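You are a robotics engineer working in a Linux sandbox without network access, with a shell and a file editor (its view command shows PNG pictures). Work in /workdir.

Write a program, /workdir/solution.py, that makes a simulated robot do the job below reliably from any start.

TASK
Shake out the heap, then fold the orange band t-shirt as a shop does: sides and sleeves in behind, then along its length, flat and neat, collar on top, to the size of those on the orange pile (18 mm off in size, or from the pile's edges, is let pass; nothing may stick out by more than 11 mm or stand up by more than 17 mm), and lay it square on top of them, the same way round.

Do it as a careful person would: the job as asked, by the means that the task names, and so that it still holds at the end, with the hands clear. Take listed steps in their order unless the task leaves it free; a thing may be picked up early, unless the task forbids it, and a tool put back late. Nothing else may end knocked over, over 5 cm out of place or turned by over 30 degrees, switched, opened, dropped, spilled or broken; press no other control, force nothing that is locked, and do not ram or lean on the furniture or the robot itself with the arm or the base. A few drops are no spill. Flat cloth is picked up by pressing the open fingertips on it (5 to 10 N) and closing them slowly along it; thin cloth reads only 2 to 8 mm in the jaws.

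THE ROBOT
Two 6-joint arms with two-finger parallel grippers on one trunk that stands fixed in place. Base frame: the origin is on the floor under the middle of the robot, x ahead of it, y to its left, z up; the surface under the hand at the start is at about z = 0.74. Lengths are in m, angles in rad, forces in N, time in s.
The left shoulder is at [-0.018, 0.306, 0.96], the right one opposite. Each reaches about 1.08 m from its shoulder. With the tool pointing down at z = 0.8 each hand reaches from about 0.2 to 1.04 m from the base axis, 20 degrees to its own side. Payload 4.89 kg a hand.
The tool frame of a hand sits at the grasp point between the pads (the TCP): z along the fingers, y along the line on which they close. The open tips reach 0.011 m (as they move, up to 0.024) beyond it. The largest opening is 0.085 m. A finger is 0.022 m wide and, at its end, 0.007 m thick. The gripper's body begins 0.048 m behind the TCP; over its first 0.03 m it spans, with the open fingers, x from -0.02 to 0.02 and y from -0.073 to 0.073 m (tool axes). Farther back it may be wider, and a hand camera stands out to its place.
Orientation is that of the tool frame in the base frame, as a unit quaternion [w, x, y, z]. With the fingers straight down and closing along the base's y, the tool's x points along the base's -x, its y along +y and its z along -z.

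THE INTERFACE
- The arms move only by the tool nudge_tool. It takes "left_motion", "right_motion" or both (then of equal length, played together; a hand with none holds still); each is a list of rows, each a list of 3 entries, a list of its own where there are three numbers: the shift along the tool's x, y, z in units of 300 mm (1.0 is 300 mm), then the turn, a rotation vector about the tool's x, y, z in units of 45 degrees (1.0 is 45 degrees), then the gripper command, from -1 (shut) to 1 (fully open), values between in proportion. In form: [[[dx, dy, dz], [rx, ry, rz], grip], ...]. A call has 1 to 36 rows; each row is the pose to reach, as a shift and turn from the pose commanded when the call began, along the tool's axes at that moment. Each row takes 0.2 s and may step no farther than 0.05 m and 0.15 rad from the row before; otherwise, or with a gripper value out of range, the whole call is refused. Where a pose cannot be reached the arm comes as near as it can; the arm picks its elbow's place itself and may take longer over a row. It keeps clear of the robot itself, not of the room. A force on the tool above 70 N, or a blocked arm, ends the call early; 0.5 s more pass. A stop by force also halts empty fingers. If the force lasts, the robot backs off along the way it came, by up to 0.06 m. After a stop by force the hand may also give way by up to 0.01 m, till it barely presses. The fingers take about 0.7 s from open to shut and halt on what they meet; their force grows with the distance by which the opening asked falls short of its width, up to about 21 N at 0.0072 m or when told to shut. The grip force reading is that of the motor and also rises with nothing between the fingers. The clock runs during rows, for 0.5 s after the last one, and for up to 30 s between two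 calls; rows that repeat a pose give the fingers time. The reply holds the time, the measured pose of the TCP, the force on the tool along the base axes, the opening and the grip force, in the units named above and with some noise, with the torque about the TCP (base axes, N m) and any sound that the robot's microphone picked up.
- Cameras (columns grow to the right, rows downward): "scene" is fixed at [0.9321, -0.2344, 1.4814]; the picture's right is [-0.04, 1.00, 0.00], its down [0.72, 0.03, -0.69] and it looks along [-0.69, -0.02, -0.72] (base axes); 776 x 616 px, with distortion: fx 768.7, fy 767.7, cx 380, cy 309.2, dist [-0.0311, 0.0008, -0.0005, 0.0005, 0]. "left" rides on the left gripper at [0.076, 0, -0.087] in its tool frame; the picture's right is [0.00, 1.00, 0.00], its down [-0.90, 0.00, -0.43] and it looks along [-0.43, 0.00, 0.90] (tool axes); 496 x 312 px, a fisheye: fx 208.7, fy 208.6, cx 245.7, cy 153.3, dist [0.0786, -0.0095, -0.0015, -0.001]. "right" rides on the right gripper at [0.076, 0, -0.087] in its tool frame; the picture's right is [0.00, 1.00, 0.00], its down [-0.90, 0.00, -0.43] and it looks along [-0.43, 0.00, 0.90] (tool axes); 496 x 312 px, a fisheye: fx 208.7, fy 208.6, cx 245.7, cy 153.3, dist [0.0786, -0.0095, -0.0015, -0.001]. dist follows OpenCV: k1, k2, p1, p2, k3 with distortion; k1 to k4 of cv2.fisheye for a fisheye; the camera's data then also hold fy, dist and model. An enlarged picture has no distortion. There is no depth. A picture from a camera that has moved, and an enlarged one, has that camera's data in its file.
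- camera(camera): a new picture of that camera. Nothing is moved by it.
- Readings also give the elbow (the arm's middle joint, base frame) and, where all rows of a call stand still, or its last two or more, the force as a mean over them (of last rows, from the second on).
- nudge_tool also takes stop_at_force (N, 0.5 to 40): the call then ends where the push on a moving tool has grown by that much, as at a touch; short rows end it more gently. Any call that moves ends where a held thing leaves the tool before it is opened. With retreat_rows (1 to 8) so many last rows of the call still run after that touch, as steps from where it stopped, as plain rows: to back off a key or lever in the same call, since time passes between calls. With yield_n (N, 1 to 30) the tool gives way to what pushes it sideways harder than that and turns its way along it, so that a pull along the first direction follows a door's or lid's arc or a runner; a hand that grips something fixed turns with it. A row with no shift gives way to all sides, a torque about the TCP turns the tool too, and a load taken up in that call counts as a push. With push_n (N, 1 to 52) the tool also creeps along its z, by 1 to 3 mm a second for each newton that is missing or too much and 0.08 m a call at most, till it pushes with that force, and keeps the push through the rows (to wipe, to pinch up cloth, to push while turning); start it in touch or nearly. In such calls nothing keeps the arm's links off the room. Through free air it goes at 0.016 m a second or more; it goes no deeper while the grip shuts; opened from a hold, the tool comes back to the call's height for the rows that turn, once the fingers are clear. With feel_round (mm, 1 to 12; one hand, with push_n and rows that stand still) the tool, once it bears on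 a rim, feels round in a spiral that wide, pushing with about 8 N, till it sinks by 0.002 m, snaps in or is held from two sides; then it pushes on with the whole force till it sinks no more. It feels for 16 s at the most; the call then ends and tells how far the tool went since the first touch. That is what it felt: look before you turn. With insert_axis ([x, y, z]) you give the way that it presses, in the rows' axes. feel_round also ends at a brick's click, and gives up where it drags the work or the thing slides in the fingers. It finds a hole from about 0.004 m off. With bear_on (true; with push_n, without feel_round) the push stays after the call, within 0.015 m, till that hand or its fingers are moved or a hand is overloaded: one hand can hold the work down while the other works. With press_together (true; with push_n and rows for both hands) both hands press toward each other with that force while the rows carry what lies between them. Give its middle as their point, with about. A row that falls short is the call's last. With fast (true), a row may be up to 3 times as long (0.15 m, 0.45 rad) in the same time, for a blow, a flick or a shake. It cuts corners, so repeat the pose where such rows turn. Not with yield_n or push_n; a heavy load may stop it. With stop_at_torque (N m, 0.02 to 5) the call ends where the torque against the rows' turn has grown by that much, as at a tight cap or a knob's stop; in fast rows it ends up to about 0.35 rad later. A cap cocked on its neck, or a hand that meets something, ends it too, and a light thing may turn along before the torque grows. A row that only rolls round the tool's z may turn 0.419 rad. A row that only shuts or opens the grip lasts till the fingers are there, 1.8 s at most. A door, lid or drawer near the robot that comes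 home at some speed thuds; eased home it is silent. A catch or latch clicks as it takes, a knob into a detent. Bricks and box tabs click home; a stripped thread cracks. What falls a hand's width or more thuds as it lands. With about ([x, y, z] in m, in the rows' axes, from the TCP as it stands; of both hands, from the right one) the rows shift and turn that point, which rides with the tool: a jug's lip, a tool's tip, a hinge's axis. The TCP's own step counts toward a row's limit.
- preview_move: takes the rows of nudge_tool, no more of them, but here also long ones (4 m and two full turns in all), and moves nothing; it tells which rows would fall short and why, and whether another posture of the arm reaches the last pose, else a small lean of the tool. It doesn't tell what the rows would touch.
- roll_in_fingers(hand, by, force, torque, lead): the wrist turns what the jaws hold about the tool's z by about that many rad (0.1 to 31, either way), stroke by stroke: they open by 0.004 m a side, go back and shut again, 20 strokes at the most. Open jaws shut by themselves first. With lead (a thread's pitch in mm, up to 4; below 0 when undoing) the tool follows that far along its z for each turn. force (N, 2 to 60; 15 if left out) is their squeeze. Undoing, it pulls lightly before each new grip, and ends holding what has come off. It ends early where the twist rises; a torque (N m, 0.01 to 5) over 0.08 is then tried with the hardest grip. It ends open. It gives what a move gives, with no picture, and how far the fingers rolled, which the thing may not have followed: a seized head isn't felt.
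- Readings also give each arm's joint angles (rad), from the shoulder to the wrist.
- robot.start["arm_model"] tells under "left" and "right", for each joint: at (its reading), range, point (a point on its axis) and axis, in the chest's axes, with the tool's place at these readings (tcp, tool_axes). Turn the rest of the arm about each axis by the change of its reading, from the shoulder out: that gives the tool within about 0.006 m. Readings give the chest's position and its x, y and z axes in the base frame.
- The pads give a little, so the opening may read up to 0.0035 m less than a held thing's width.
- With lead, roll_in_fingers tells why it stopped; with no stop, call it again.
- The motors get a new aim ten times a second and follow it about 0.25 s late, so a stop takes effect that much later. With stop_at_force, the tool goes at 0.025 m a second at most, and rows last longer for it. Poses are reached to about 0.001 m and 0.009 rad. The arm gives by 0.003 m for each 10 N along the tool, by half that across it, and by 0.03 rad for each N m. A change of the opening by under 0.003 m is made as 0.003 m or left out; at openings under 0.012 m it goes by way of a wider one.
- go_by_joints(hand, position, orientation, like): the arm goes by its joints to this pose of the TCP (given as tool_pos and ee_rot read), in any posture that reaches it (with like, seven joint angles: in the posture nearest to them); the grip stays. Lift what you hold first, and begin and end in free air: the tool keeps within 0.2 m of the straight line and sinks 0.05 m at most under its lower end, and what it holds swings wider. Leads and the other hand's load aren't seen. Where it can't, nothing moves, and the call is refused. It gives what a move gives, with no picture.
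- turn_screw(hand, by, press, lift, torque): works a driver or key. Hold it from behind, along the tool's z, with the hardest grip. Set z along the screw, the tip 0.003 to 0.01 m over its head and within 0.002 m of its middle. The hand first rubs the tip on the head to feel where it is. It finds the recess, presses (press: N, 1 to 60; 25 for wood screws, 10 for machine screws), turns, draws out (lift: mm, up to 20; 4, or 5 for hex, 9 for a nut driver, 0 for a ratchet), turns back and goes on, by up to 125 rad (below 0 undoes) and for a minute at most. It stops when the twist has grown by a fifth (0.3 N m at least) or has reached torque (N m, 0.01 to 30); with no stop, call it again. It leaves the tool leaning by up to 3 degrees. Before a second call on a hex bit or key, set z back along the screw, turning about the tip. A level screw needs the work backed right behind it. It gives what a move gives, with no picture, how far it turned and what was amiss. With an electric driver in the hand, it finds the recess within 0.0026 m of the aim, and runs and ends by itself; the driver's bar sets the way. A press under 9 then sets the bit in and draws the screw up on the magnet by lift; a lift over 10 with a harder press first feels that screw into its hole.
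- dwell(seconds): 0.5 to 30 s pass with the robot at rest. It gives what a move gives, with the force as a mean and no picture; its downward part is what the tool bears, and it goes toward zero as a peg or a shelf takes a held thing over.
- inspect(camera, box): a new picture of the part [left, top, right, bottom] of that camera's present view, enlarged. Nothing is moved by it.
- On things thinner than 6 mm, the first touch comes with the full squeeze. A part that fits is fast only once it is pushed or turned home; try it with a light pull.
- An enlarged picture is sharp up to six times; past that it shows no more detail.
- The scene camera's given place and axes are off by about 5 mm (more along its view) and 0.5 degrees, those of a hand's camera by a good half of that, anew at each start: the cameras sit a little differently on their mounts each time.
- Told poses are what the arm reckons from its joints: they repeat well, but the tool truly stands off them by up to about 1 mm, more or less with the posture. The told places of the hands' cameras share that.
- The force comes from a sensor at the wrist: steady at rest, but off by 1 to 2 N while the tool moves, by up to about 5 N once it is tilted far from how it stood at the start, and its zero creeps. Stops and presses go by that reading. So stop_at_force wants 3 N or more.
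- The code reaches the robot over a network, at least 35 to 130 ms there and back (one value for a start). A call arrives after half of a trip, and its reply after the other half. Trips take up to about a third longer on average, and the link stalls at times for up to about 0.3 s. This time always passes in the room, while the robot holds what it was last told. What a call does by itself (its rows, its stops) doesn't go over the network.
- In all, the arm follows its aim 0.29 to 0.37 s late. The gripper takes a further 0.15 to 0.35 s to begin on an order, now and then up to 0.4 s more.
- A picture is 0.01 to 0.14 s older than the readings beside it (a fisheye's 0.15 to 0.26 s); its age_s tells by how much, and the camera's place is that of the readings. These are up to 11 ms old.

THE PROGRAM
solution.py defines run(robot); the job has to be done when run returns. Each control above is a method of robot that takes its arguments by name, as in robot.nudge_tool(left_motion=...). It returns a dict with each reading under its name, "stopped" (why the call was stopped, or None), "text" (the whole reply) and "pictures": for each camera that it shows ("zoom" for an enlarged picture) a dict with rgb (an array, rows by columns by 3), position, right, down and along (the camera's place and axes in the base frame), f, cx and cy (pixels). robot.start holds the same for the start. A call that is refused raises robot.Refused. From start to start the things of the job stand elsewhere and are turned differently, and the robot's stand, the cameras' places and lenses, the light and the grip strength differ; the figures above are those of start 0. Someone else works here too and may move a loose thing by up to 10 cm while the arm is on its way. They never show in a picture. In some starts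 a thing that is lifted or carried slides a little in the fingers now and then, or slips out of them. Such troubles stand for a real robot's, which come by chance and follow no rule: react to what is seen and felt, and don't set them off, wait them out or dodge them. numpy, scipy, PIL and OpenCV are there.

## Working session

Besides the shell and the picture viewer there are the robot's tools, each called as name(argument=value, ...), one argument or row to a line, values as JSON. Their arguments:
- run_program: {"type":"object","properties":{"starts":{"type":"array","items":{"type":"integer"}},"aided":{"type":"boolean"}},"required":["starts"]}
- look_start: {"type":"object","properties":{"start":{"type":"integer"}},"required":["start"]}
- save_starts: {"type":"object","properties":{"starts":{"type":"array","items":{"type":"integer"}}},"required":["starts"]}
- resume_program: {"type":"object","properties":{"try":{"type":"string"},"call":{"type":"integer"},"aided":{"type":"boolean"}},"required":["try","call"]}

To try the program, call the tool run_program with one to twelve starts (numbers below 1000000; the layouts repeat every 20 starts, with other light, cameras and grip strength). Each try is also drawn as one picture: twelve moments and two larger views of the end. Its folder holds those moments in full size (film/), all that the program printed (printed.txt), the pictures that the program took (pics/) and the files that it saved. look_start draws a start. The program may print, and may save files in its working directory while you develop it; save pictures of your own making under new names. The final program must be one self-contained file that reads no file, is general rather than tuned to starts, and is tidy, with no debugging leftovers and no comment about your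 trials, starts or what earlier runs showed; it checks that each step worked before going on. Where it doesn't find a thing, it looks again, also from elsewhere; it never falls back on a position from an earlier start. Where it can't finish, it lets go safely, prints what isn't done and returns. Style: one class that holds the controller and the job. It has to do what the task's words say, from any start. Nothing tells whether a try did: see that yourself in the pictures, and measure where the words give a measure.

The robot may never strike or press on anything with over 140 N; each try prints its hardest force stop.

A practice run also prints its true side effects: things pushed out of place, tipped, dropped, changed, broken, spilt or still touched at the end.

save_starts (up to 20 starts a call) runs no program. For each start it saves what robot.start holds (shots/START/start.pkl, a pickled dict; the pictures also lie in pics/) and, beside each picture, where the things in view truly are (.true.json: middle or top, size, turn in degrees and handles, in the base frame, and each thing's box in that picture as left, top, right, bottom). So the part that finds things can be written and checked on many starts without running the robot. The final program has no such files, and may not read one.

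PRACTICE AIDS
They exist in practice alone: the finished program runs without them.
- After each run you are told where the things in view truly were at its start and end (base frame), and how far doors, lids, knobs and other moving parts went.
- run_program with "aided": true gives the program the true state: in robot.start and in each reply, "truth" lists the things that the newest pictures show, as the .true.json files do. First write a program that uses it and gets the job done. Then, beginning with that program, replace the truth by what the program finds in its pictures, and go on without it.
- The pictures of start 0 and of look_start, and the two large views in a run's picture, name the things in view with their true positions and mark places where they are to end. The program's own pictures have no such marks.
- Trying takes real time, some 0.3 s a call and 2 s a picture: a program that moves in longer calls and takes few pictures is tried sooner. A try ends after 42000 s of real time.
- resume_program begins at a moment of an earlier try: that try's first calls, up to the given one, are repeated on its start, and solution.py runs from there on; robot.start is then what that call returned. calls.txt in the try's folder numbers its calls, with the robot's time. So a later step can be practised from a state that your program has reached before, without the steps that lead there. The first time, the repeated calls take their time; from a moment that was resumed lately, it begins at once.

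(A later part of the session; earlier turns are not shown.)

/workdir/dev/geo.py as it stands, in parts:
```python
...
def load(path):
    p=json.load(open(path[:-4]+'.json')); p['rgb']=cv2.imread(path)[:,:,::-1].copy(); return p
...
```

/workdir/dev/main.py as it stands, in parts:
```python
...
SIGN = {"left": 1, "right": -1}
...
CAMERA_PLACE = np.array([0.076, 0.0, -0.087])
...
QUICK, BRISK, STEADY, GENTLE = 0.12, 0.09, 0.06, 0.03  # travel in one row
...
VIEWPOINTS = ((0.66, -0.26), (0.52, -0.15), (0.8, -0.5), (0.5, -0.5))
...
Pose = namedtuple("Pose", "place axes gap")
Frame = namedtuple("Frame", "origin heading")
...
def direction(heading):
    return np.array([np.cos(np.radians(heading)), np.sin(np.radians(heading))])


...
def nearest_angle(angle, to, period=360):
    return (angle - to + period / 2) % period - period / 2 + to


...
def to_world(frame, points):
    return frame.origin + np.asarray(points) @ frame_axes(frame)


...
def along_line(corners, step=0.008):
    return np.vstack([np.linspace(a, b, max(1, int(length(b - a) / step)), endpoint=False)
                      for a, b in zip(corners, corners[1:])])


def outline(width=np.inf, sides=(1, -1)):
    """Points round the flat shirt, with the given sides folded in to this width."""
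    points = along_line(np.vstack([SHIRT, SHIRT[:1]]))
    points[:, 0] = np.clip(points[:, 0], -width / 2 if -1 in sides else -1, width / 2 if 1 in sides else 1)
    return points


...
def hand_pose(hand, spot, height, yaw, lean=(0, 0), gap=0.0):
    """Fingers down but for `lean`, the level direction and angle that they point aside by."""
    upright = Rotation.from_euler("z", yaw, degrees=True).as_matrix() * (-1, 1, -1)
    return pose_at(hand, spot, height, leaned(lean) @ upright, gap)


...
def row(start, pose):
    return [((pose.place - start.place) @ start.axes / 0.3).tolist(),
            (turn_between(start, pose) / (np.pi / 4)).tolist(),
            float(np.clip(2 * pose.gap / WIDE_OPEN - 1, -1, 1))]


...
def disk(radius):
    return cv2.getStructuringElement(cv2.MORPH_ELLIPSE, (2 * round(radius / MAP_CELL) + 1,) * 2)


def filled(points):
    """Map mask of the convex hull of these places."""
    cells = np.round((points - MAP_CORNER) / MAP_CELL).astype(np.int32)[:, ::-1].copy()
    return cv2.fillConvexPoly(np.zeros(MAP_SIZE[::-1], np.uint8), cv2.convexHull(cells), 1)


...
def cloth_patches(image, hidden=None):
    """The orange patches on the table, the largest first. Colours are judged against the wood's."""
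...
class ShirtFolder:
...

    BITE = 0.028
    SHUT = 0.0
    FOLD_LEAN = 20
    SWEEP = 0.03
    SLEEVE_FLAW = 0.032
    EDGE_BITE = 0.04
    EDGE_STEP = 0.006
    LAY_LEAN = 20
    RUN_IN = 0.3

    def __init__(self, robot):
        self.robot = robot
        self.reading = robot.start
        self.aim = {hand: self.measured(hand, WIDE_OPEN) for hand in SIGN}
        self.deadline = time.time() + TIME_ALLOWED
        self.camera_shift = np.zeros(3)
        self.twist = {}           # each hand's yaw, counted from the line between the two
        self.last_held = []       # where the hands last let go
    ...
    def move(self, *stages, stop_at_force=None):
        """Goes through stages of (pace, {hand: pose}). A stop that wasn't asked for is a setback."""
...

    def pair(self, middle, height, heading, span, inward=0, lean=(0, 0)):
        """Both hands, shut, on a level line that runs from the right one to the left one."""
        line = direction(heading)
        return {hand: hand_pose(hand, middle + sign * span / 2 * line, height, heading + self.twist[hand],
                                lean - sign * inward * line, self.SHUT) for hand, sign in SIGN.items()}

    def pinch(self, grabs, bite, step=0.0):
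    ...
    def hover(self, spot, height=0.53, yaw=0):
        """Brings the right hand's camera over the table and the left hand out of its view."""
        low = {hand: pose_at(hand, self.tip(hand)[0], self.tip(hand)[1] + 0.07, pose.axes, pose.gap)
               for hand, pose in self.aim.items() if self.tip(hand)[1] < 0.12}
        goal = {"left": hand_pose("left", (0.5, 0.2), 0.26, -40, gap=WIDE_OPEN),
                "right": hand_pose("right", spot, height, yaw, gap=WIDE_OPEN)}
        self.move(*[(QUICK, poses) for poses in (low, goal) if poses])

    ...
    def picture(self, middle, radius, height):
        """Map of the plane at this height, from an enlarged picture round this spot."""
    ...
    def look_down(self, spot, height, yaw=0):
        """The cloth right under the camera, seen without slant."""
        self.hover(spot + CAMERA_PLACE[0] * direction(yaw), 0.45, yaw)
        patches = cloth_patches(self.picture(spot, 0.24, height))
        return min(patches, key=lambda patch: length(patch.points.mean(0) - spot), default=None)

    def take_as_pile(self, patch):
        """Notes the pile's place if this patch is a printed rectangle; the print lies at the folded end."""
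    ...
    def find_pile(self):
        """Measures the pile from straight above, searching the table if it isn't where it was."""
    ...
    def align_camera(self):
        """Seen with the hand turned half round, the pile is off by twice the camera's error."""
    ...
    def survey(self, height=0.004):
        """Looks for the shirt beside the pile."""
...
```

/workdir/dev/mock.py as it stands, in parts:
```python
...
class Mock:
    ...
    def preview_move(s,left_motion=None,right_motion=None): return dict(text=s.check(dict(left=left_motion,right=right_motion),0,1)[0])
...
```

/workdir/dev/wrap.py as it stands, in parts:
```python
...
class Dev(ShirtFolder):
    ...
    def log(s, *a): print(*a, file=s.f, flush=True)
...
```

```bash
cd /workdir && sed -n 420,780p dev/main.py
```

```text
        if not all(self.holds(hand) for hand in grabs):
            raise Missed("a pinch came up empty")
        return {hand: self.tip(hand)[0] for hand in grabs}

    def pinch_pair(self, grabs, bite, step=0.0):
        """Pinches with both hands. Gives the middle, heading and length of the line between them."""
        held = self.pinch(grabs, bite, step)
        line = held["left"] - held["right"]
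        heading = nearest_angle(heading_of(line), 90)
        self.twist = {hand: grab.yaw - heading for hand, grab in grabs.items()}
        return (held["left"] + held["right"]) / 2, heading, length(line)

    def let_go(self, onward=None, sweep=0.0, gap=0.045):
        """Opens the shut hands toward the cloth's free edge, strokes that edge down and rises."""
        hands = [hand for hand in SIGN if self.aim[hand].gap < 0.01]
        self.last_held = [self.tip(hand)[0] for hand in hands]

        def poses(shift, rise, opened):
            result = {}
            for hand in hands:
                (spot, height), axes = self.tip(hand), self.aim[hand].axes
                spot = spot + shift * (onward[hand] if onward else 0)
                result[hand] = pose_at(hand, spot, height + rise, axes, opened * gap)._replace(gap=gap)
            return result

        if hands:
            stages = [(STEADY, poses(part * gap / 2, 0.0005 * (i + 1), part)) for i, part in enumerate((0, 0.3, 0.7, 1))]
            self.move(*stages, (0.015, poses(gap / 2 + sweep, 0.003, 1)), (GENTLE, poses(gap / 2 + sweep, 0.03, 1)))

    def hover(self, spot, height=0.53, yaw=0):
        """Brings the right hand's camera over the table and the left hand out of its view."""
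        low = {hand: pose_at(hand, self.tip(hand)[0], self.tip(hand)[1] + 0.07, pose.axes, pose.gap)
               for hand, pose in self.aim.items() if self.tip(hand)[1] < 0.12}
        goal = {"left": hand_pose("left", (0.5, 0.2), 0.26, -40, gap=WIDE_OPEN),
                "right": hand_pose("right", spot, height, yaw, gap=WIDE_OPEN)}
        self.move(*[(QUICK, poses) for poses in (low, goal) if poses])

    # ------------------------------------------------------------ looking

    def picture(self, middle, radius, height):
        """Map of the plane at this height, from an enlarged picture round this spot."""
        pose = self.measured("right", 0)
        sight = np.array([*middle, TABLE + height]) - pose.place - pose.axes @ CAMERA_PLACE
        x, y, z = CAMERA_AXES @ (sight @ pose.axes)
        column, line = (246, 154) + 215 * np.arctan2(np.hypot(x, y), z) * unit((x, y))
        half = np.clip(215 * np.arctan(radius / length(sight)), 40, 190)
        column, line = np.clip(column, half, 495 - half), np.clip(line, 12, 299)
        tall = min(half, line, 311 - line)
        box = [int(value) for value in (column - half, line - tall, column + half, line + tall)]
        picture = self.robot.inspect(camera="right", box=box)["pictures"]["zoom"]
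        return top_view({**picture, "position": picture["position"] + pose.axes @ self.camera_shift}, height)

    def look_down(self, spot, height, yaw=0):
        """The cloth right under the camera, seen without slant."""
        self.hover(spot + CAMERA_PLACE[0] * direction(yaw), 0.45, yaw)
        patches = cloth_patches(self.picture(spot, 0.24, height))
        return min(patches, key=lambda patch: length(patch.points.mean(0) - spot), default=None)

    def take_as_pile(self, patch):
        """Notes the pile's place if this patch is a printed rectangle; the print lies at the folded end."""
        if patch is None or len(patch.printed) < 200:
            return False
        _, sides, angle = cv2.minAreaRect(patch.rim.astype(np.float32))
        if area(patch) < 0.85 * sides[0] * sides[1] or not 0.17 < min(sides) <= max(sides) < 0.29:
            return False
        to_collar = heading_of(patch.points.mean(0) - patch.printed.mean(0))
        self.pile, self.pile_size = fit_box(patch.rim, nearest_angle(angle, to_collar, 90))
        self.pile_rim = patch.rim
        return True

    def find_pile(self):
        """Measures the pile from straight above, searching the table if it isn't where it was."""
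        if self.pile and self.take_as_pile(self.look_down(self.pile.origin, 0.03)):
            return
        for spot in ((0.52, -0.55),) + VIEWPOINTS:
            self.hover(spot)
            if any(self.take_as_pile(patch) for patch in cloth_patches(self.picture(spot, 0.42, 0.03))):
                self.take_as_pile(self.look_down(self.pile.origin, 0.03))
                return
        raise Setback("the pile was not found")

    def align_camera(self):
        """Seen with the hand turned half round, the pile is off by twice the camera's error."""
        before = self.pile, self.pile_size, self.pile_rim
        self.hover(self.pile.origin, 0.45, -90)
        if self.take_as_pile(self.look_down(self.pile.origin, 0.03, -180)):
            error = (self.pile.origin - before[0].origin) / 2
            if length(error) < 0.015:
                self.camera_shift += (-error[0], error[1], 0)
                before = Frame(before[0].origin + error, before[0].heading), before[1], before[2] + error
        self.pile, self.pile_size, self.pile_rim = before
        self.hover(self.pile.origin, 0.5, -90)

    def survey(self, height=0.004):
        """Looks for the shirt beside the pile."""
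        hidden = cv2.dilate(filled(self.pile_rim), disk(0.018))
        for spot in VIEWPOINTS:
            self.hover(spot)
            patches = cloth_patches(self.picture(np.subtract(spot, (0.04, 0)), 0.44, height), hidden)
            if patches:
                middle, radius = enclosing(patches[0])
                closer = cloth_patches(self.picture(middle, radius + 0.07, height), hidden)
                self.shirt = closer[0] if closer and area(closer[0]) > 0.9 * area(patches[0]) else patches[0]
                return
        raise Setback("the shirt was not found")

    def require(self, condition, complaint):
        if not condition:
            raise Setback(complaint)

    def still_holding(self, hands):
        if not all(self.holds(hand) for hand in hands):
            raise Setback("the shirt slipped from the fingers")

    # ------------------------------------------------------------ shaking out

    def shake_by_corner(self):
        """Lifts the shirt by one tip, shakes it and draws it out in a line, its lowest tip last."""
        tips = corners_of(self.shirt)
        if self.last_held:
            tips.sort(key=lambda tip: -length(tip[0] - self.last_held).min())
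        for edge, outward in tips:
            for hand in ("right", "left"):
                grab = Grab(edge, outward, yaw_for(outward, EASY_YAW[hand]))
                if self.can_pinch({hand: grab}):
                    spot = self.pinch({hand: grab}, 0.034)[hand]
                    self.move((GENTLE, {hand: hand_pose(hand, spot, 0.03, grab.yaw, gap=self.SHUT)}))
                    return self.shake_and_draw_out(hand)
        raise Setback("no tip of the shirt is within reach")

    def shake_and_draw_out(self, hand):
        start, end = {"right": ((0.38, -0.18), (0.91, -0.44)), "left": ((0.38, -0.36), (0.86, -0.08))}[hand]
        yaw = nearest_angle(heading_of(self.aim[hand].axes[:, 1]) - 90, EASY_YAW[hand])
        top = np.array([0.5, -0.24])

        def stage(pace, spot, height):
            return pace, {hand: hand_pose(hand, spot, height, yaw, gap=self.SHUT)}

        shakes = [stage(0.14, top + (0, 0.05), 0.57), stage(0.14, top - (0, 0.05), 0.61)] * 2
        self.move(stage(QUICK, (top + self.tip(hand)[0]) / 2, max(0.35, self.tip(hand)[1])), stage(QUICK, top, 0.61),
                  *shakes, stage(STEADY, start, 0.6))
        self.still_holding([hand])
        self.move(stage(BRISK, 0.4 * np.array(start) + 0.6 * np.array(end), 0.2), stage(STEADY, end, 0.02))
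        self.let_go()

    def hang(self, middle, heading, span, to_heading, over, height):
        """Lifts what both hands hold till it hangs free, turning their line on the way."""
        self.move(*[(pace, self.pair(middle + part * (over - middle), up, heading + part * (to_heading - heading), span))
                    for pace, part, up in ((GENTLE, 0, 0.03), (BRISK, 0.3, 0.45 * height),
                                           (BRISK, 0.65, 0.8 * height), (BRISK, 1, height))])
        self.still_holding(SIGN)

    def shake_and_lay(self, end, heading, span, drop):
        """Shakes what hangs `drop` below the hands, then lays it out by drawing it away from the robot."""
        def stage(pace, x, height):
            return pace, self.pair(np.array([x, end[1]]), height, heading, span)

        top, touch = max(drop + 0.04, 0.5), max(0.33, end[0] - drop - 0.07)
        self.move(stage(QUICK, 0.5, top - 0.02), stage(QUICK, 0.4, top), stage(STEADY, 0.33, top),
                  stage(0.07, touch, drop + 0.01), stage(0.07, end[0] - 0.06, 0.05), stage(GENTLE, end[0], 0.008))
        self.still_holding(SIGN)

    def open_by_two_tips(self):
        """Stretches the shirt between the two tips farthest apart that it wasn't just held by."""
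        tips = corners_of(self.shirt)
        pairs = [(a, b) for a in tips for b in tips if length(a[0] - b[0]) > 0.27
                 and not all(any(length(tip[0] - spot) < 0.09 for spot in self.last_held) for tip in (a, b))]
        pairs.sort(key=lambda pair: (-round(length(pair[0][0] - pair[1][0]), 4), -pair[0][0][1]))
        for pair in pairs[:6]:
            turn = 75 - nearest_angle(heading_of(pair[0][0] - pair[1][0]), 75)
            grabs = {hand: Grab(*tip, yaw_for(tip[1], EASY_YAW[hand] - turn / 2)) for hand, tip in zip(SIGN, pair)}
            if abs(turn) < 115 and self.can_pinch(grabs):
                break
        else:
            return self.shake_by_corner()
        middle, heading, span = self.pinch_pair(grabs, self.BITE)
        over = np.array([0.45, -0.27])
        self.hang(middle, heading, span, 75, over, 0.5)
        self.move((0.01, self.pair(over, 0.5, 75, min(span + 0.25, 0.6))), stop_at_force=3)
        span = length(self.tip("left")[0] - self.tip("right")[0]) - 0.008
        self.shake_and_lay((0.8, -0.27), 75, span, 0.35 if span > 0.47 else 0.46)
        self.let_go()

    def side_grabs(self, side, turn=0):
        """The left hand at this side's hem corner and the right one at its sleeve tip."""
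        outward = side * direction(self.frame.heading + 90)
        edges = edge_at(self.shirt, self.frame, (side, 0), 0.018), sleeve_tip(self.shirt, self.frame, side)
        return {hand: Grab(edge, outward, yaw_for(outward, EASY_YAW[hand] - turn / 2)) for hand, edge in zip(SIGN, edges)}

    def working_frame(self):
        """Where the shirt is folded: the collar to the right, clear of the pile."""
        tree = cKDTree(self.pile_rim)
        frames = [Frame(np.array([x, -0.015]), -90.0) for x in np.arange(0.65, 0.705, 0.01)]
        return max(frames, key=lambda frame: min(0.03, tree.query(to_world(frame, outline()))[0].min()))

    def lay_by_side(self, sides):
        """Hangs the shirt from one side and lays it down at the working place, that side farthest."""
        goal = to_world(self.working_frame(), [(HEM_CORNER[0] - self.BITE, 0.018), SLEEVE_TIP - (self.BITE, 0)])
        to_heading = heading_of(goal[0] - goal[1])
        for side in sides:
            turn = 90 - nearest_angle(self.frame.heading + 180 + side * 16, 90)
            grabs = self.side_grabs(side, turn)
            if abs(turn) < 115 and self.can_pinch(grabs):
                break
        else:
            return self.open_by_two_tips()
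        middle, heading, span = self.pinch_pair(grabs, self.BITE)
        self.hang(middle, heading, span, to_heading, np.array([0.45, goal[:, 1].mean()]), 0.55)
        span = min(span + 0.02, length(goal[0] - goal[1]) + 0.004)
        self.shake_and_lay(goal[0] - span / 2 * direction(to_heading), to_heading, span, 0.51)
        self.let_go({hand: direction(0) for hand in SIGN}, self.SWEEP)

    def spread_out(self):
        """Regrips the shirt till it lies flat and face down at the working place."""
        blind_holds = 0
        for _ in range(14):
            self.frame = find_hem(self.shirt) if area(self.shirt) > 0.09 else None
            if self.frame:
                flaws = {side: side_flaws(self.shirt, self.frame, side) for side in (1, -1)}
                marks = {side: 2 * (corner > 0.02) + (sleeve > self.SLEEVE_FLAW) for side, (corner, sleeve) in flaws.items()}
                turned = face_up(self.shirt, self.frame)
                placed = length(to_local(self.working_frame(), to_world(self.frame, SHIRT)) - SHIRT).max() < 0.06
                if placed and not turned and not any(marks.values()):
                    return
                # The side that hangs free comes out flat. Holding the side at u < 0 turns the shirt over.
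                self.lay_by_side(sorted((-1, 1) if turned else (1, -1), key=marks.get))
                blind_holds = 0
            elif blind_holds >= 3 or (area(self.shirt) < 0.08 and enclosing(self.shirt)[1] < 0.24):
                self.shake_by_corner()
                blind_holds = 0
            else:
                self.open_by_two_tips()
                blind_holds += 1
            self.survey()
        raise Setback("the shirt did not come to lie flat")

    # ------------------------------------------------------------ folding

    def turn_over(self, grabs, held, line, heights, rows, end_lean=0):
        """Carries the held edge in an arc over the fold line through the point `line`."""
        stages = []
        for part in np.linspace(0, 1, rows + 1)[1:]:
            poses = {}
            for hand, (_, outward, yaw, lean) in grabs.items():
                start = (held[hand] - line) @ outward
                radius = start - 0.006 * part
                spot = held[hand] + (radius * np.cos(np.pi * part) - start) * outward
                height = 0.004 + (heights[hand] - 0.004) * part + 0.8 * radius * np.sin(np.pi * part)
                poses[hand] = hand_pose(hand, spot, height, yaw, lean + end_lean * min(1, 1.5 * part) * outward, self.SHUT)
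            stages.append((STEADY, poses))
        self.move(*stages)
        self.still_holding(SIGN)

    def fold_side(self, side, folded):
        """Folds one side with its sleeve onto the back."""
        width = 0.21
        grabs = self.side_grabs(side)
        held = self.pinch(grabs, self.BITE)
        self.turn_over(grabs, held, to_world(self.frame, (side * width / 2, 0)),
                       {"left": 0.011, "right": 0.012 + 0.003 * len(folded)}, 11, self.FOLD_LEAN)
        self.let_go({hand: -grab.outward for hand, grab in grabs.items()}, self.SWEEP)
        self.survey(0.006)
        self.frame, off = fit(outline(width, folded), self.shirt.rim, self.frame)
        edges = [to_local(self.frame, edge_at(self.shirt, self.frame, (side, 0), v))[0] * side
                 for v in np.arange(0.03, 0.42, 0.03)]
        self.require(np.abs(np.subtract(edges, width / 2)).max() < 0.012, "a side fold is not straight")

    def fold_length(self):
        """Folds the hem up to the shoulders."""
        back, across = -direction(self.frame.heading), direction(self.frame.heading + 90)
        grabs = {}
        for hand, side, inward in (("left", -1, 14), ("right", 1, 10)):
            u = to_local(self.frame, edge_at(self.shirt, self.frame, (side, 0), 0.04))[0] - side * 0.02
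            grabs[hand] = Grab(edge_at(self.shirt, self.frame, (0, -1), u), back, yaw_for(back, 0), -side * inward * across)
        collar = to_local(self.frame, self.shirt.rim)[:, 1].max()
        held = self.pinch(grabs, self.BITE + 0.004, 0.003)
        self.turn_over(grabs, held, to_world(self.frame, (0, collar - 0.243)), {hand: 0.02 for hand in SIGN}, 14)
        self.let_go({hand: -back for hand in SIGN})
        self.survey(0.012)
        self.frame, size = fit_box(self.shirt.rim, self.frame.heading)
        self.require(np.abs(size - (0.21, 0.235)).max() < 0.014, "the folded shirt is not the size of the pile")

    # ------------------------------------------------------------ stacking

    def stack(self):
        """Lifts the shirt by its fold and lays it over, collar up, on the pile."""
        self.find_pile()
        frame, size = fit_box(self.shirt.rim, self.frame.heading)
        back, across = -direction(frame.heading), direction(frame.heading + 90)
        grabs = {hand: Grab(edge_at(self.shirt, frame, (0, -1), side * (size[0] / 2 - 0.018)), back,
                            yaw_for(back, 0), -side * inward * across)
                 for hand, side, inward in (("left", -1, 18), ("right", 1, 10))}
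        self.hover(VIEWPOINTS[0], 0.3)
        middle, heading, span = self.pinch_pair(grabs, self.EDGE_BITE, self.EDGE_STEP)
        u, v = to_local(frame, middle)
        goal = to_world(self.pile, (-u, v))
        to_heading = self.pile.heading + 90 - (heading - nearest_angle(frame.heading - 90, heading))
        ahead = direction(self.pile.heading)
        drop = size[1] / 2 - v

        # The way in swings to the left as far as the left arm's reach needs.
        for slant in range(0, 46, 2):
            way_in = direction(self.pile.heading + slant)
            if length(goal + self.RUN_IN * way_in + span / 2 * direction(to_heading) - (0.06, 0.42)) < 1.055:
                break
        high = PILE_TOP + drop + 0.03
        start, over = middle - 0.5 * drop * back, goal + self.RUN_IN * way_in
        self.move((GENTLE, self.pair(middle, 0.03, heading, span, 14)),
                  (GENTLE, self.pair(middle - 0.15 * drop * back, 0.6 * drop, heading, span, 14)),
                  (GENTLE, self.pair(start, high, heading, span, 14)),
                  *[(GENTLE, self.pair(start + part * (over - start), high, heading + part * (to_heading - heading), span, 14))
                    for part in (0.33, 0.66, 1)])
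        self.still_holding(SIGN)
        low = PILE_TOP + 0.008
        self.move(*[(GENTLE, self.pair(goal + left * way_in, height, to_heading, span, 14, lean * ahead))
                    for left, height, lean in ((self.RUN_IN - 0.03, high - 0.03, 0), (0.08, low + 0.05, 0.5 * self.LAY_LEAN),
                                               (0.025, low + 0.012, self.LAY_LEAN), (0, low, self.LAY_LEAN))])
        self.still_holding(SIGN)
        self.let_go({hand: -ahead for hand in SIGN}, 0.02, 0.05)
        self.shirt = self.look_down(self.pile.origin, 0.05)

    # ------------------------------------------------------------ the job

    def put_down(self):
        """Gets the shirt back onto the table from wherever a step broke off."""
        holding = [hand for hand in SIGN if self.holds(hand)]
        if not holding or max(self.tip(hand)[1] for hand in holding) < 0.04:
            return self.let_go()
        keep, other = ("right", "left") if "right" in holding else ("left", "right")
        pose = self.aim[other]._replace(gap=WIDE_OPEN)
        self.move((STEADY, {other: pose}), (STEADY, {other: pose._replace(place=pose.place + (0, 0, 0.05))}),
                  (QUICK, {other: hand_pose(other, (0.5, 0.3 if other == "left" else -0.72), 0.35, 0, gap=WIDE_OPEN)}))
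        self.shake_and_draw_out(keep)

    def run(self):
        self.find_pile()
        self.align_camera()
        self.survey()
        steps = [self.spread_out, lambda: self.fold_side(1, (1,)), lambda: self.fold_side(-1, (1, -1)),
                 self.fold_length, self.stack]
        done, troubles, trouble = 0, 0, None
        while done < len(steps) and troubles < 12 and time.time() < self.deadline:
            try:
                if trouble:
                    self.put_down()
                    self.survey()
                trouble = None
                steps[done]()
                done += 1
            except Setback as setback:
                print("Setback:", setback)
                trouble, troubles = setback, troubles + 1
                if not isinstance(setback, Missed):
                    done = 0
        if done < len(steps):
            print("The shirt is not folded on the pile.")


def run(robot):
    ShirtFolder(robot).run()
```

```bash
cd /workdir && cat dev/wrap.py dev/v1.py dev/mk.sh; cat dev/mock.py; cat dev/kin.py; cat dev/tile.py
```

```text
# ======================= dev wrapper
import os, sys, json
sys.path.insert(0, '/workdir/dev')
from geo import save
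class Tap:
    def __init__(s, r, d): s.r, s.d, s.start, s.Refused, s.n, s.t0 = r, d, r.start, r.Refused, 0, time.time(); s.truth = {}; s.pile = None; s.t = 0
    def __getattr__(s, name):
        def call(**kw):
            f = sys._getframe(1); who = []
            while f and len(who) < 3:
                if f.f_code.co_name not in ('move', 'wrapped', 'run', '<lambda>', '<genexpr>', '<listcomp>'): who.append(f.f_code.co_name)
                f = f.f_back
            r = getattr(s.r, name)(**kw); s.n += 1; s.t = r.get('time', s.t)
            n = len(kw.get('left_motion') or kw.get('right_motion') or [])
            hs = ' | '.join(f"{h[0]} {np.round(r[h+'_tool_pos'],3).tolist()} F{r[h+'_wrist_force']} w{r[h+'_grip_width']}" for h in SIGN if h + '_motion' in kw and h + '_tool_pos' in r and name == 'nudge_tool').replace(', ', ',')
            s.d.log(f"#{s.n} [{time.time()-s.t0:.0f}] t={s.t:.1f} {name[:4]} {'<'.join(who[:2])}({n})", 'STOP' if r.get('stopped') else '', hs)
            extra = [l for l in r['text'].split('\n') if any(w in l for w in ('short', 'stopped', 'out of reach', 'left the', 'sound', 'heard', 'thud'))]
            if extra: s.d.log('    !', str(extra)[:330])
            for t in r.get('truth', []) or []:
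                if 'folded' in t['name'] and t['centre'][2] > 0.762: s.pile = t
                if 'band' in t['name']: s.truth = t
            if name == 'inspect': s.pic = r['pictures']['zoom']
            return r
        return call
class Done(Exception): pass
class Dev(ShirtFolder):
    LIMIT = 200; STRICT = False
    def __init__(s, robot):
        s.f = open('log.txt', 'a'); s.k = int(''.join(c for c in os.getcwd().split('start')[-1].split('_')[0] if c.isdigit()) or 0); s.m = 0; s.act = 'start'
        super().__init__(Tap(robot, s))
    def log(s, *a): print(*a, file=s.f, flush=True)
    def require(s, ok, why):
        if not ok: s.log('    CHECK FAILED', why)
        if s.STRICT: super().require(ok, why)
    def picture(s, *a):
        s.im = super().picture(*a); return s.im
    def dump(s, name, patch):
        im = s.im.copy(); px = lambda p: tuple(int(v) for v in ((np.asarray(p[:2]) - MAP_CORNER) / MAP_CELL)[::-1]); T = s.robot.truth
        if patch is not None: cv2.polylines(im, [np.array([px(p) for p in patch.rim], np.int32)], True, (0, 255, 0))
        for i, p in enumerate(T.get('own_corners', []) + ([T['neck']] if 'neck' in T else [])): cv2.putText(im, 'HhSsN'[i], tuple(np.add(px(p), (-5, 5)).tolist()), 0, 0.5, (255, 255, 255), 2)
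        cv2.putText(im, f"{s.act} {T.get('top_z', '')}", (250, 410), 0, 0.8, (255, 255, 0), 2); save(f'v_{name}.png', im)
        s.log('    ==', name, s.act, 'pic', s.robot.n, patch and round(area(patch), 4), json.dumps({k: T[k] for k in ('own_corners', 'neck', 'lies_open', 'top_z', 'corners') if k in T}).replace(', ', ','))
    def survey(s, *a):
        super().survey(*a); s.dump(str(s.m), s.shirt); s.m += 1
        if s.act in ('lay_by_side', 'open_by_two_tips') and area(s.shirt) > 0.09:
            F = find_hem(s.shirt)
            if F: s.log('    hem', np.round(F.origin, 3), round(F.heading), 'UP' if face_up(s.shirt, F) else 'down', [np.round(1000 * np.array(side_flaws(s.shirt, F, k))).tolist() for k in (1, -1)])
        if s.robot.t > s.LIMIT: raise Done
    def take_as_pile(s, patch):
        ok = super().take_as_pile(patch); t = s.robot.pile
        if ok and t: s.log('    pile', np.round(1000 * to_local(Frame(np.array(t['centre'][:2]), t['yaw'] + 90), s.pile.origin)), round(s.pile.heading - t['yaw'] - 90, 1), np.round(s.pile_size, 3), 'shift', np.round(s.camera_shift, 4))
        return ok
    def put_down(s): s.log('    SETBACK', s.reading['stopped']); s.act = 'put_down'; super().put_down()
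    def oblique(s, c, d):
        d = unit(d); s.move((QUICK, {'right': hand_pose('right', np.array(c[:2]) - 0.17 * d, 0.13, heading_of(d), 45 * d, WIDE_OPEN)})); s.picture(c[:2], 0.19, c[2]); save(f'v_o{s.m}.png', s.robot.pic['rgb']); s.m += 1
    def scene(s, c, radius, name):
        from geo import project
        p = s.robot.start['pictures'].get('scene')
        if p is None: return
        u, v = project(p, np.array(c)); k = p['f'] * radius / length(np.array(c) - p['position']); H, W = p['rgb'].shape[:2]
        box = [int(x) for x in (max(u - k, 0), max(v - k, 0), min(u + k, W - 1), min(v + k, H - 1))]
        if box[2] - box[0] > 40 and box[3] - box[1] > 40: s.robot.inspect(camera='scene', box=box); save(f'v_{name}.png', s.robot.pic['rgb'])
    def still_holding(s, hands):
        if s.act == 'stack':
            s.h = getattr(s, 'h', 0) + 1; s.scene((s.aim['left'].place + s.aim['right'].place) / 2 - (0, 0, 0.08), 0.25, f'h{s.h}'); s.log('    held', json.dumps(s.robot.truth).replace(', ', ','))
        super().still_holding(hands)
    def stack(s):
        s.act = 'stack'; super().stack(); s.dump('P', s.shirt); t = s.robot.pile; T = s.robot.truth
        if t and T:
            F = Frame(np.array(t['centre'][:2]), t['yaw'] + 90)
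            s.log('    RESULT', np.round(1000 * to_local(F, np.array(T['corners'])[:, :2])).astype(int).tolist(), 'top', round(T['top_z'] - 0.781, 3), 'neck', np.round(1000 * to_local(F, np.array(T['neck'][:2]))))
        save('v_top.png', s.robot.pic['rgb']); s.m = 90
        s.oblique((*s.pile.origin, 0.04), (0, -1))
for name in ('shake_by_corner', 'open_by_two_tips', 'lay_by_side', 'fold_side', 'fold_length'):
    def make(name):
        def wrapped(s, *a): s.act = name; return getattr(ShirtFolder, name)(s, *a)
        return wrapped
    setattr(Dev, name, make(name))
def run(robot):
    d = Dev(robot); v = variant(d, d.k % 100) or {}; d.__dict__.update(v); d.log('cfg', v)
    try: d.run()
    except Done: d.log('    TIME UP')
def variant(d, k):
    return dict(BITE=(0.024, 0.03)[k % 2], SHUT=(0, 0, 0.002)[k % 3], FOLD_LEAN=(0, 25)[k // 2 % 2], SWEEP=(0.03, 0)[k // 6 % 2], SLEEVE_FLAW=0.036,
                EDGE_BITE=(0.035, 0.048)[k // 3 % 2], EDGE_STEP=(0.004, 0.007)[k % 2], LAY_LEAN=(10, 30)[k // 2 % 2])
#!/bin/bash
cd /workdir; cat dev/main.py dev/wrap.py "$@" > solution.py; python3 -m py_compile solution.py; date
import sys, os, pickle, json, glob, numpy as np, cv2, importlib.util
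from scipy.spatial.transform import Rotation as Rot
sys.path.insert(0,'/workdir/dev')
from geo import *; from kin import *
import main as M
class Refused(Exception): pass
def W(o,h,P): return M.to_world(M.Frame(np.array(o),h),P)
SL=np.array([(.172,0),(.174,.27),(.275,.31),(.275,.335),(.1,.35)]); SL=np.vstack([SL,SL[::-1]*(-1,1)])
PR=np.array([(.07,.235),(.07,.3),(-.07,.3),(-.07,.235)])
def states(i):
    o=(0.65,-0.015); up=i%2
    S=[([(0.41,-0.26),(0.49,-0.43),(0.62,-0.39),(0.56,-0.24)],None),([(0.92,-0.45),(0.5,-0.3),(0.4,-0.2),(0.55,-0.15)],None),
     (W((0.8,-0.27),-15,[(.28,0),(-.28,0),(-.1,-.33),(.02,-.26)]),None),(W((0.481,-0.185),-15,SL),W((0.481,-0.185),-15,PR) if up else None)]
    if i%3==0: S+=[(W(o,-90,M.SHIRT),W(o,-90,PR))]
    S+=[(W(o,-90,M.SHIRT),None),(W(o,-90,M.outline(0.21,(1,))),None),(W(o,-90,M.outline(0.21)),None),(W(o,-90,np.maximum(M.outline(0.21),(-1,0.227))),None),(np.zeros((3,2)),None)]
    return S
class Mock:
    Refused=Refused
    def __init__(s,i):
        s.start=pickle.load(open(f'/workdir/shots/{i}/start.pkl','rb')); s.i=i; s.t=0; s.st={}; s.shape=0; s.S=states(i); s.rec=[]; s.shut=False
        for f in glob.glob(f'/workdir/shots/{i}/pics/*true.json'):
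            for t in json.load(open(f))['things']:
                if 'folded' in t['name'] and t['centre'][2]>0.76: s.pile=t
        for h in SIDE:
            w,x,y,z=s.start[h+'_ee_rot']; s.st[h]=[np.array(s.start[h+'_tool_pos']),Rot.from_quat([x,y,z,w]).as_matrix(),1.0]
    def rep(s,text=''):
        r=dict(time=s.t,stopped=None,text=text,pictures={},truth=[s.pile])
        for h,(p,R,g) in s.st.items():
            x,y,z,w=Rot.from_matrix(R).as_quat()
            r.update({h+'_tool_pos':list(p),h+'_ee_rot':[w,x,y,z],h+'_wrist_force':[0,0,0],h+'_grip_width':round(max(0.005,(g+1)*0.0425),4),h+'_finger_force':0})
        return r
    def check(s,ms,fast,long=False):
        txt=''; tr={}
        for h,m in ms.items():
            if m is None: continue
            assert 1<=len(m)<=36; p0,R0,_=s.st[h]; pp,RR=p0,R0; tr[h]=[]
            for i,(d,r,g) in enumerate(m):
                p=p0+R0@np.array(d)*0.3; R=R0@Rot.from_rotvec(np.array(r)*np.pi/4).as_matrix(); k=3 if fast else 1
                assert long or np.linalg.norm(p-pp)<=0.05*k and Rot.from_matrix(RR.T@R).magnitude()<=0.15*k and -1<=g<=1,(h,i)
                q=ik(h,p,R)
                if q is None or np.any(q[0]<RANGE[:,0]) or np.any(q[0]>RANGE[:,1]): txt+=f'{h} row {i} would fall short {np.round(p,2)} {None if q is None else np.round(q[0],2)};'
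                pp,RR=p,R; tr[h].append([p,R,g]); n=len(m)
        both=[{h:tr[h][i] if h in tr else s.st[h] for h in SIDE} for i in range(n)]
        cl=[clearance(*b['left'][:2],*b['right'][:2]) for b in both]
        if min(cl)<0.012: txt+=f'would fall short: clearance {min(cl):.3f} row {np.argmin(cl)}'
        return txt,both
    def preview_move(s,left_motion=None,right_motion=None): return dict(text=s.check(dict(left=left_motion,right=right_motion),0,1)[0])
    def nudge_tool(s,left_motion=None,right_motion=None,fast=False,**kw):
        txt,both=s.check(dict(left=left_motion,right=right_motion),fast)
        if kw.get('stop_at_force'): both=both[:len(both)//3]; txt=''
        s.st=dict(both[-1]); s.t+=len(both)*0.2+0.6; s.rec.append((sys._getframe(3).f_code.co_name+'<'+sys._getframe(4).f_code.co_name,both)); shut=any(v[2]<-0.8 for v in s.st.values())
        if s.shut and not shut: s.shape+=1
        s.shut=shut; r=s.rep(txt); r['stopped']='force' if kw.get('stop_at_force') else None; return r
    def tex(s,pile):
        im=np.full((550,600,3),(210,165,105),np.uint8); c=lambda P:np.array([[(y+1)/0.002,(x-0.15)/0.002] for x,y in P],np.int32); t=s.pile
        a,b=s.S[min(s.shape,len(s.S)-1)] if not pile else (W(t['centre'][:2],t['yaw']+90,[(.107,.12),(-.107,.12),(-.107,-.12),(.107,-.12)]),W(t['centre'][:2],t['yaw']+90,PR-(0,.33)))
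        cv2.fillPoly(im,[c(a)],(190,95,45))
        if b is not None: cv2.fillPoly(im,[c(b)],(230,210,170))
        return im
    def inspect(s,camera,box):
        if camera=='scene': r=s.rep(); r['pictures']['zoom']=s.start['pictures']['scene']; return r
        assert 0<=box[0]<box[2]<=496 and 0<=box[1]<box[3]<=312,box
        p,R,_=s.st[camera]; ax=np.array([[0,1,0],[-0.903,0,-0.43],[-0.43,0,0.903]])@R.T; pos=p+R@[0.076,0,-0.087]
        u,v=(box[0]+box[2])/2-246,(box[1]+box[3])/2-154; r=np.hypot(u,v)+1e-9; t=r/212
        al=np.array([np.sin(t)*u/r,np.sin(t)*v/r,np.cos(t)])@ax; ri=np.cross(ax[1],al); ri/=np.linalg.norm(ri); dn=np.cross(al,ri)
        f=248/np.tan(max(box[2]-box[0],box[3]-box[1])/2/210); U,V=np.meshgrid(np.arange(496.)-248,np.arange(496.)-248); D=U[...,None]/f*ri+V[...,None]/f*dn+al; ims=[]
        for pile,z in ((0,0.745),(1,0.77)):
            P=pos+R@[0.003,-0.004,0]+D*((z-pos[2])/D[...,2])[...,None]; ims.append(cv2.remap(s.tex(pile),((P[...,1]+1)/0.002).astype('f4'),((P[...,0]-0.15)/0.002).astype('f4'),1))
        rgb=np.where((ims[1][...,1:2]!=165),ims[1],ims[0])
        r=s.rep(); r['pictures']['zoom']=dict(rgb=rgb,position=pos,right=ri,down=dn,along=al,f=f,cx=248,cy=248); return r
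for k in map(int,sys.argv[1:]):
    d=f'/tmp/mock/m_start{k}'; os.system(f'rm -rf {d}; mkdir -p {d}'); os.chdir(d)
    sp=importlib.util.spec_from_file_location('sol','/workdir/solution.py'); m=importlib.util.module_from_spec(sp); sp.loader.exec_module(m)
    r=Mock(k%20); m.run(r); pickle.dump(r.rec,open('rec.pkl','wb')); L=open('log.txt').readlines()
    print(k,'t',round(r.t,1),''.join({'shake_by_corner':'1','open_by_two_tips':'2','lay_by_side':'S','fold_side':'f','fold_length':'L','stack':'P'}.get(l.split()[2],'.') for l in L if '==' in l),[' '.join(L[i-1].split()[3:5])+l[5:150] for i,l in enumerate(L) if 'short' in l or 'FAIL' in l])
import numpy as np
from scipy.spatial.transform import Rotation as Rot
SIDE={'left':1,'right':-1}
RANGE=np.array([[-2.967,2.967],[-1.658,1.955],[0.035,2.862],[-1.152,4.765],[-2.967,2.967],[-3.054,3.054]])
def ik(h,p,R):
    """joint angles (6) and link points; None when out of reach"""
    s=SIDE[h]; base=np.array([0.06,0.42*s,0.96]); z=R[:,2]; w=np.asarray(p)-0.242*z-base
    r=np.hypot(w[0],w[1])
    if r<0.14: return None
    az=np.arctan2(w[1],w[0])+s*np.arcsin(0.134/r)
    d=np.array([np.cos(az),np.sin(az),0]); n=np.array([-d[1],d[0],0])
    a=np.cross(z,n); 
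    if np.linalg.norm(a)<1e-6: return None
    a/=np.linalg.norm(a)
    v=w-0.1*a; u,hh=v@d,v[2]; L=np.hypot(u,hh)
    c=(L*L-0.425**2-0.392**2)/(2*0.425*0.392)
    if abs(c)>1: return None
    q3=np.arccos(c); q2=np.arctan2(u,hh)-np.arctan2(0.392*np.sin(q3),0.425+0.392*np.cos(q3))
    q4=(q2+q3+np.pi/2-np.arctan2(a@d,a[2]))
    q4=(q4+1.3)%(2*np.pi)-1.3
    q5=np.arccos(np.clip(-s*(z@n),-1,1))
    q6=-s*np.arctan2(R[:,1]@a,-R[:,0]@a)
    el=base+0.425*(np.sin(q2)*d+np.cos(q2)*np.array([0,0,1]))
    pts=dict(base=base,sh=base-s*0.138*n,el1=el-s*0.138*n,el2=el-s*0.007*n,w1=base+u*d+[0,0,hh]-s*0.007*n,w2=base+v,w3=base+w,tcp=np.asarray(p))
    return np.array([-s*az,q2,q3,q4,q5,q6]),pts
def segdist(a,b,c,d):
    t=np.linspace(0,1,9)[:,None]; P=a+t*(b-a); e=d-c
    u=np.clip((P-c)@e/(e@e+1e-12),0,1)[:,None]
    return np.linalg.norm(P-(c+u*e),axis=1).min()
def caps(h,p,R):
    r=ik(h,p,R)
    if r is None: return None
    k=r[1]; z=R[:,2]; p=np.asarray(p)
    return [(k['base']-[0,0,0.16],k['base'],0.065),(k['base'],k['sh'],0.062),(k['sh'],k['el1'],0.058),(k['el1'],k['el2'],0.06),(k['el2'],k['w1'],0.045),(k['w1'],k['w2'],0.045),(k['w2'],k['w3'],0.045),(k['w3']-0.03*z,p-0.07*z,0.048),
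            (p-0.07*z-0.04*R[:,1],p-0.07*z+0.04*R[:,1],0.025),(p-0.1*z,p-0.1*z+0.08*R[:,0],0.022)]
def clearance(pl,Rl,pr,Rr):
    A,B=caps('left',pl,Rl),caps('right',pr,Rr)
    if A is None or B is None: return -1
    return min(segdist(a,b,c,d)-r-q for a,b,r in A[4:] for c,d,q in B)if True else 0
import sys,cv2,numpy as np,os
# tile.py cols size files...
cols,size=int(sys.argv[1]),int(sys.argv[2]); ims=[]
for f in sys.argv[3:]:
    im=cv2.imread(f); k=size/max(im.shape[:2]); im=cv2.resize(im,None,fx=k,fy=k,interpolation=cv2.INTER_AREA); o=np.zeros((size,size,3),np.uint8); o[:im.shape[0],:im.shape[1]]=im[:size,:size]
    cv2.putText(o,f.split('start')[-1].replace('/pics/',':')[:-4],(3,14),0,0.45,(0,255,255),1); ims.append(o)
ims+=[ims[0]*0]*(-len(ims)%cols)
cv2.imwrite('/workdir/dev/o.png',np.vstack([np.hstack(ims[i:i+cols]) for i in range(0,len(ims),cols)]))
```

```bash
cd /workdir && python3 - <<'E'
import re
s=open('dev/main.py').read()
s=s.replace('''    def pair(self, middle, height, heading, span, inward=0, lean=(0, 0)):
        """Both hands, shut, on a level line that runs from the right one to the left one."""
        line = direction(heading)
        return {hand: hand_pose(hand, middle + sign * span / 2 * line, height, heading + self.twist[hand],
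                                lean - sign * inward * line, self.SHUT) for hand, sign in SIGN.items()}
''','''    def pair(self, middle, height, heading, span, inward=0, ahead=(0, 0)):
        """Both hands, shut, on a level line that runs from the right one to the left one.

        Their fingers lean toward each other by `inward`, and away from the robot by `ahead` (left, right).
        """
        line = direction(heading)
        return {hand: hand_pose(hand, middle + sign * span / 2 * line, height, heading + self.twist[hand],
                                lean * direction(heading - 90) - sign * inward * line, self.SHUT)
                for (hand, sign), lean in zip(SIGN.items(), ahead)}
''')
s=s.replace('''        self.move(*[(GENTLE, self.pair(goal + left * way_in, height, to_heading, span, 14, lean * ahead))
                    for left, height, lean in ((self.RUN_IN - 0.03, high - 0.03, 0), (0.08, low + 0.05, 0.5 * self.LAY_LEAN),
                                               (0.025, low + 0.012, self.LAY_LEAN), (0, low, self.LAY_LEAN))])
''','''        leans = np.array([self.LEFT_LEAN, self.LAY_LEAN])
        self.move(*[(GENTLE, self.pair(goal + left * way_in, height, to_heading, span, 14, part * leans))
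                    for left, height, part in ((self.RUN_IN - 0.03, high - 0.03, 0), (0.08, low + 0.05, 0.7),
                                               (0.025, low + 0.012, 1), (0, low, 1))])
''')
s=s.replace("    LAY_LEAN = 20\n","    LAY_LEAN = 20\n    LEFT_LEAN = -20\n")
open('dev/main.py','w').write(s)
E
./dev/mk.sh dev/v1.py; python3 dev/mock.py 300 301 302 303 304 305 306 307 308 309 310 311 312 313 314 315 316 317 318 319 2>&1 | cut -c1-420
```

```text
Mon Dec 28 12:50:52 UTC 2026
300 t 139.6 .122SSffLP []
301 t 124.2 .122SffLP []
302 t 124.0 .122SffLP []
303 t 139.0 .122SSffLP []
304 t 123.4 .122SffLP []
305 t 123.4 .122SffLP []
306 t 137.2 .122SSffLP []
307 t 122.6 .122SffLP []
308 t 122.8 .122SffLP []
309 t 137.6 .122SSffLP []
310 t 122.6 .122SffLP []
311 t 123.0 .122SffLP []
312 t 139.0 .122SSffLP []
Setback: the pile was not found
Setback: the shirt was not found
Setback: the shirt was not found
Setback: the shirt was not found
Setback: the shirt was not found
Setback: the shirt was not found
Setback: the shirt was not found
Setback: the shirt was not found
Setback: the shirt was not found
Setback: the shirt was not found
Setback: the shirt was not found
Setback: the shirt was not found
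The shirt is not folded on the pile.
313 t 176.6 .122SffL. []
314 t 124.2 .122SffLP []
315 t 140.6 .122SSffLP []
316 t 123.6 .122SffLP []
317 t 124.0 .122SffLP []
Setback: the pile was not found
Setback: the shirt was not found
Setback: the shirt was not found
Setback: the shirt was not found
Setback: the shirt was not found
Setback: the shirt was not found
Setback: the shirt was not found
Setback: the shirt was not found
Setback: the shirt was not found
Setback: the shirt was not found
Setback: the shirt was not found
Setback: the shirt was not found
The shirt is not folded on the pile.
318 t 190.2 .122SSffL. []
319 t 122.6 .122SffLP []
```

```bash
cd /workdir && python3 - <<'E'
import sys,glob,json,numpy as np
sys.path.insert(0,'dev')
import main as M
from scipy.spatial import cKDTree
for i in range(20):
    for f in glob.glob(f'shots/{i}/pics/*true.json'):
        for t in json.load(open(f))['things']:
            if 'folded' in t['name'] and t['centre'][2]>0.76: p=t
    F=M.Frame(np.array(p['centre'][:2]),p['yaw']+90)
    rim=M.to_world(F,M.along_line(np.array([(.107,.122),(-.107,.122),(-.107,-.122),(.107,-.122),(.107,.122)]),0.002))
    tr=cKDTree(rim)
    out=[]
    for x in (0.65,0.70):
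        W=M.Frame(np.array([x,-0.015]),-90.)
        out.append((round(tr.query(M.to_world(W,M.outline()))[0].min(),3), round(tr.query(M.to_world(W,M.outline(0.21)))[0].min(),3)))
    print(i,np.round(F.origin,3),round(M.nearest_angle(F.heading,0),1),out)
E
grep -n "pile" /tmp/mock/m_start313/log.txt | head -20; python3 dev/tile.py 3 500 /tmp/mock/m_start313/v_[5-8].png
```

```text
0 [ 0.42  -0.708] 0.0 [(np.float64(0.127), np.float64(0.127)), (np.float64(0.149), np.float64(0.149))]
1 [ 0.45  -0.665] 7.0 [(np.float64(0.069), np.float64(0.069)), (np.float64(0.09), np.float64(0.09))]
2 [ 0.438 -0.624] 0.0 [(np.float64(0.044), np.float64(0.044)), (np.float64(0.065), np.float64(0.066))]
3 [ 0.45  -0.651] 17.0 [(np.float64(0.051), np.float64(0.051)), (np.float64(0.072), np.float64(0.079))]
4 [ 0.48  -0.649] 11.0 [(np.float64(0.039), np.float64(0.039)), (np.float64(0.06), np.float64(0.06))]
5 [ 0.482 -0.614] -12.0 [(np.float64(0.042), np.float64(0.042)), (np.float64(0.054), np.float64(0.054))]
6 [ 0.476 -0.624] -20.0 [(np.float64(0.064), np.float64(0.064)), (np.float64(0.081), np.float64(0.081))]
7 [ 0.44  -0.639] 4.0 [(np.float64(0.052), np.float64(0.052)), (np.float64(0.074), np.float64(0.075))]
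8 [ 0.446 -0.633] -16.0 [(np.float64(0.076), np.float64(0.076)), (np.float64(0.093), np.float64(0.093))]
9 [ 0.429 -0.683] -6.0 [(np.float64(0.109), np.float64(0.109)), (np.float64(0.13), np.float64(0.13))]
10 [ 0.463 -0.645] -5.0 [(np.float64(0.064), np.float64(0.064)), (np.float64(0.079), np.float64(0.079))]
11 [ 0.449 -0.678] 0.0 [(np.float64(0.089), np.float64(0.089)), (np.float64(0.109), np.float64(0.109))]
12 [ 0.434 -0.639] -14.0 [(np.float64(0.081), np.float64(0.081)), (np.float64(0.1), np.float64(0.1))]
13 [ 0.487 -0.629] 22.0 [(np.float64(0.014), np.float64(0.014)), (np.float64(0.036), np.float64(0.042))]
14 [ 0.459 -0.664] -7.0 [(np.float64(0.087), np.float64(0.087)), (np.float64(0.101), np.float64(0.101))]
15 [ 0.488 -0.634] 15.0 [(np.float64(0.02), np.float64(0.02)), (np.float64(0.041), np.float64(0.041))]
16 [ 0.456 -0.632] -5.0 [(np.float64(0.052), np.float64(0.052)), (np.float64(0.071), np.float64(0.071))]
17 [ 0.439 -0.64 ] -16.0 [(np.float64(0.085), np.float64(0.085)), (np.float64(0.103), np.float64(0.103))]
18 [ 0.498 -0.625] 19.0 [(np.float64(0.006), np.float64(0.006)), (np.float64(0.028), np.float64(0.029))]
19 [ 0.48  -0.634] 19.0 [(np.float64(0.022), np.float64(0.022)), (np.float64(0.043), np.float64(0.047))]
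2:#1 [0] t=1.2 nudg hover<find_pile(3)  l [0.5,0.2,1.01] F[0,0,0] w0.085 | r [0.52,-0.55,1.28] F[0,0,0] w0.085
4:    pile [2. 3.] -0.0 [0.214 0.242] shift [0. 0. 0.]
7:    pile [2. 3.] -0.0 [0.214 0.242] shift [0. 0. 0.]
11:    pile [-3. -6.] -0.0 [0.214 0.242] shift [0. 0. 0.]
88:#74 [2] t=104.6 nudg hover<find_pile(2)  l [0.5,0.2,1.01] F[0,0,0] w0.085 | r [0.52,-0.55,1.28] F[0,0,0] w0.085
90:#76 [3] t=105.8 nudg hover<find_pile(3)  l [0.5,0.2,1.01] F[0,0,0] w0.085 | r [0.66,-0.26,1.28] F[0,0,0] w0.085
92:#78 [3] t=106.8 nudg hover<find_pile(2)  l [0.5,0.2,1.01] F[0,0,0] w0.085 | r [0.52,-0.15,1.28] F[0,0,0] w0.085
94:#80 [3] t=108.2 nudg hover<find_pile(4)  l [0.5,0.2,1.01] F[0,0,0] w0.085 | r [0.799,-0.5,1.282] F[0,0,0] w0.085
96:#82 [3] t=109.4 nudg hover<find_pile(3)  l [0.5,0.2,1.01] F[0,0,0] w0.085 | r [0.5,-0.5,1.28] F[0,0,0] w0.085
```

```bash
cd /workdir && python3 - <<'E'
s=open('dev/main.py').read()
s=s.replace('''    def look_down(self, spot, height, yaw=0):
        """The cloth right under the camera, seen without slant."""
        self.hover(spot + CAMERA_PLACE[0] * direction(yaw), 0.45, yaw)
        patches = cloth_patches(self.picture(spot, 0.24, height))
''','''    def look_down(self, spot, height, yaw=0, hidden=None):
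        """The cloth right under the camera, seen without slant."""
        self.hover(spot + CAMERA_PLACE[0] * direction(yaw), 0.45, yaw)
        patches = cloth_patches(self.picture(spot, 0.24, height), hidden)
''')
s=s.replace('''        if self.pile and self.take_as_pile(self.look_down(self.pile.origin, 0.03)):
            return
''','''        hidden = cv2.dilate(filled(self.shirt.rim), disk(0.012)) if self.shirt else None
        if self.pile and self.take_as_pile(self.look_down(self.pile.origin, 0.03, hidden=hidden)):
            return
''')
s=s.replace('''            if any(self.take_as_pile(patch) for patch in cloth_patches(self.picture(spot, 0.42, 0.03))):
                self.take_as_pile(self.look_down(self.pile.origin, 0.03))
''','''            if any(self.take_as_pile(patch) for patch in cloth_patches(self.picture(spot, 0.42, 0.03), hidden)):
                self.take_as_pile(self.look_down(self.pile.origin, 0.03, hidden=hidden))
''')
s=s.replace("return max(frames, key=lambda frame: min(0.03, tree","return max(frames, key=lambda frame: min(0.035, tree")
open('dev/main.py','w').write(s)
E
cat > dev/p1.py <<'E'

def run(robot):
    import pickle
    d = Dev(robot); d.find_pile(); d.align_camera(); d.survey(); d.find_pile()
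    d.hover(VIEWPOINTS[0], 0.3)
    rec = pickle.load(open(f'/tmp/mock/m_start{300 + d.k % 20}/rec.pkl', 'rb'))
    for i, (who, both) in enumerate(rec):
        mo = {h + '_motion': [row(d.aim[h], Pose(b[h][0], b[h][1], (b[h][2] + 1) * 0.0425)) for b in both] for h in SIGN}
        try:
            t = robot.preview_move(**mo)['text']
        except robot.Refused as e: t = 'REFUSED ' + str(e)
        d.log('PREV', i, who, len(both), t.replace('\n', ' / ')[:700])
E
./dev/mk.sh dev/v1.py; python3 dev/mock.py 300 301 303 304 305 306 309 311 313 315 318 319 2>&1 | cut -c1-420; ./dev/mk.sh dev/p1.py
```

```text
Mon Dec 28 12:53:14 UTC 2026
300 t 139.6 .122SSffLP []
301 t 124.2 .122SffLP []
303 t 139.0 .122SSffLP []
304 t 123.4 .122SffLP []
305 t 123.4 .122SffLP []
306 t 137.2 .122SSffLP []
309 t 137.6 .122SSffLP []
311 t 123.0 .122SffLP []
313 t 123.4 .122SffLP []
315 t 138.6 .122SSffLP []
318 t 137.0 .122SSffLP []
319 t 122.6 .122SffLP []
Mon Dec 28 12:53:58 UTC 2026
```

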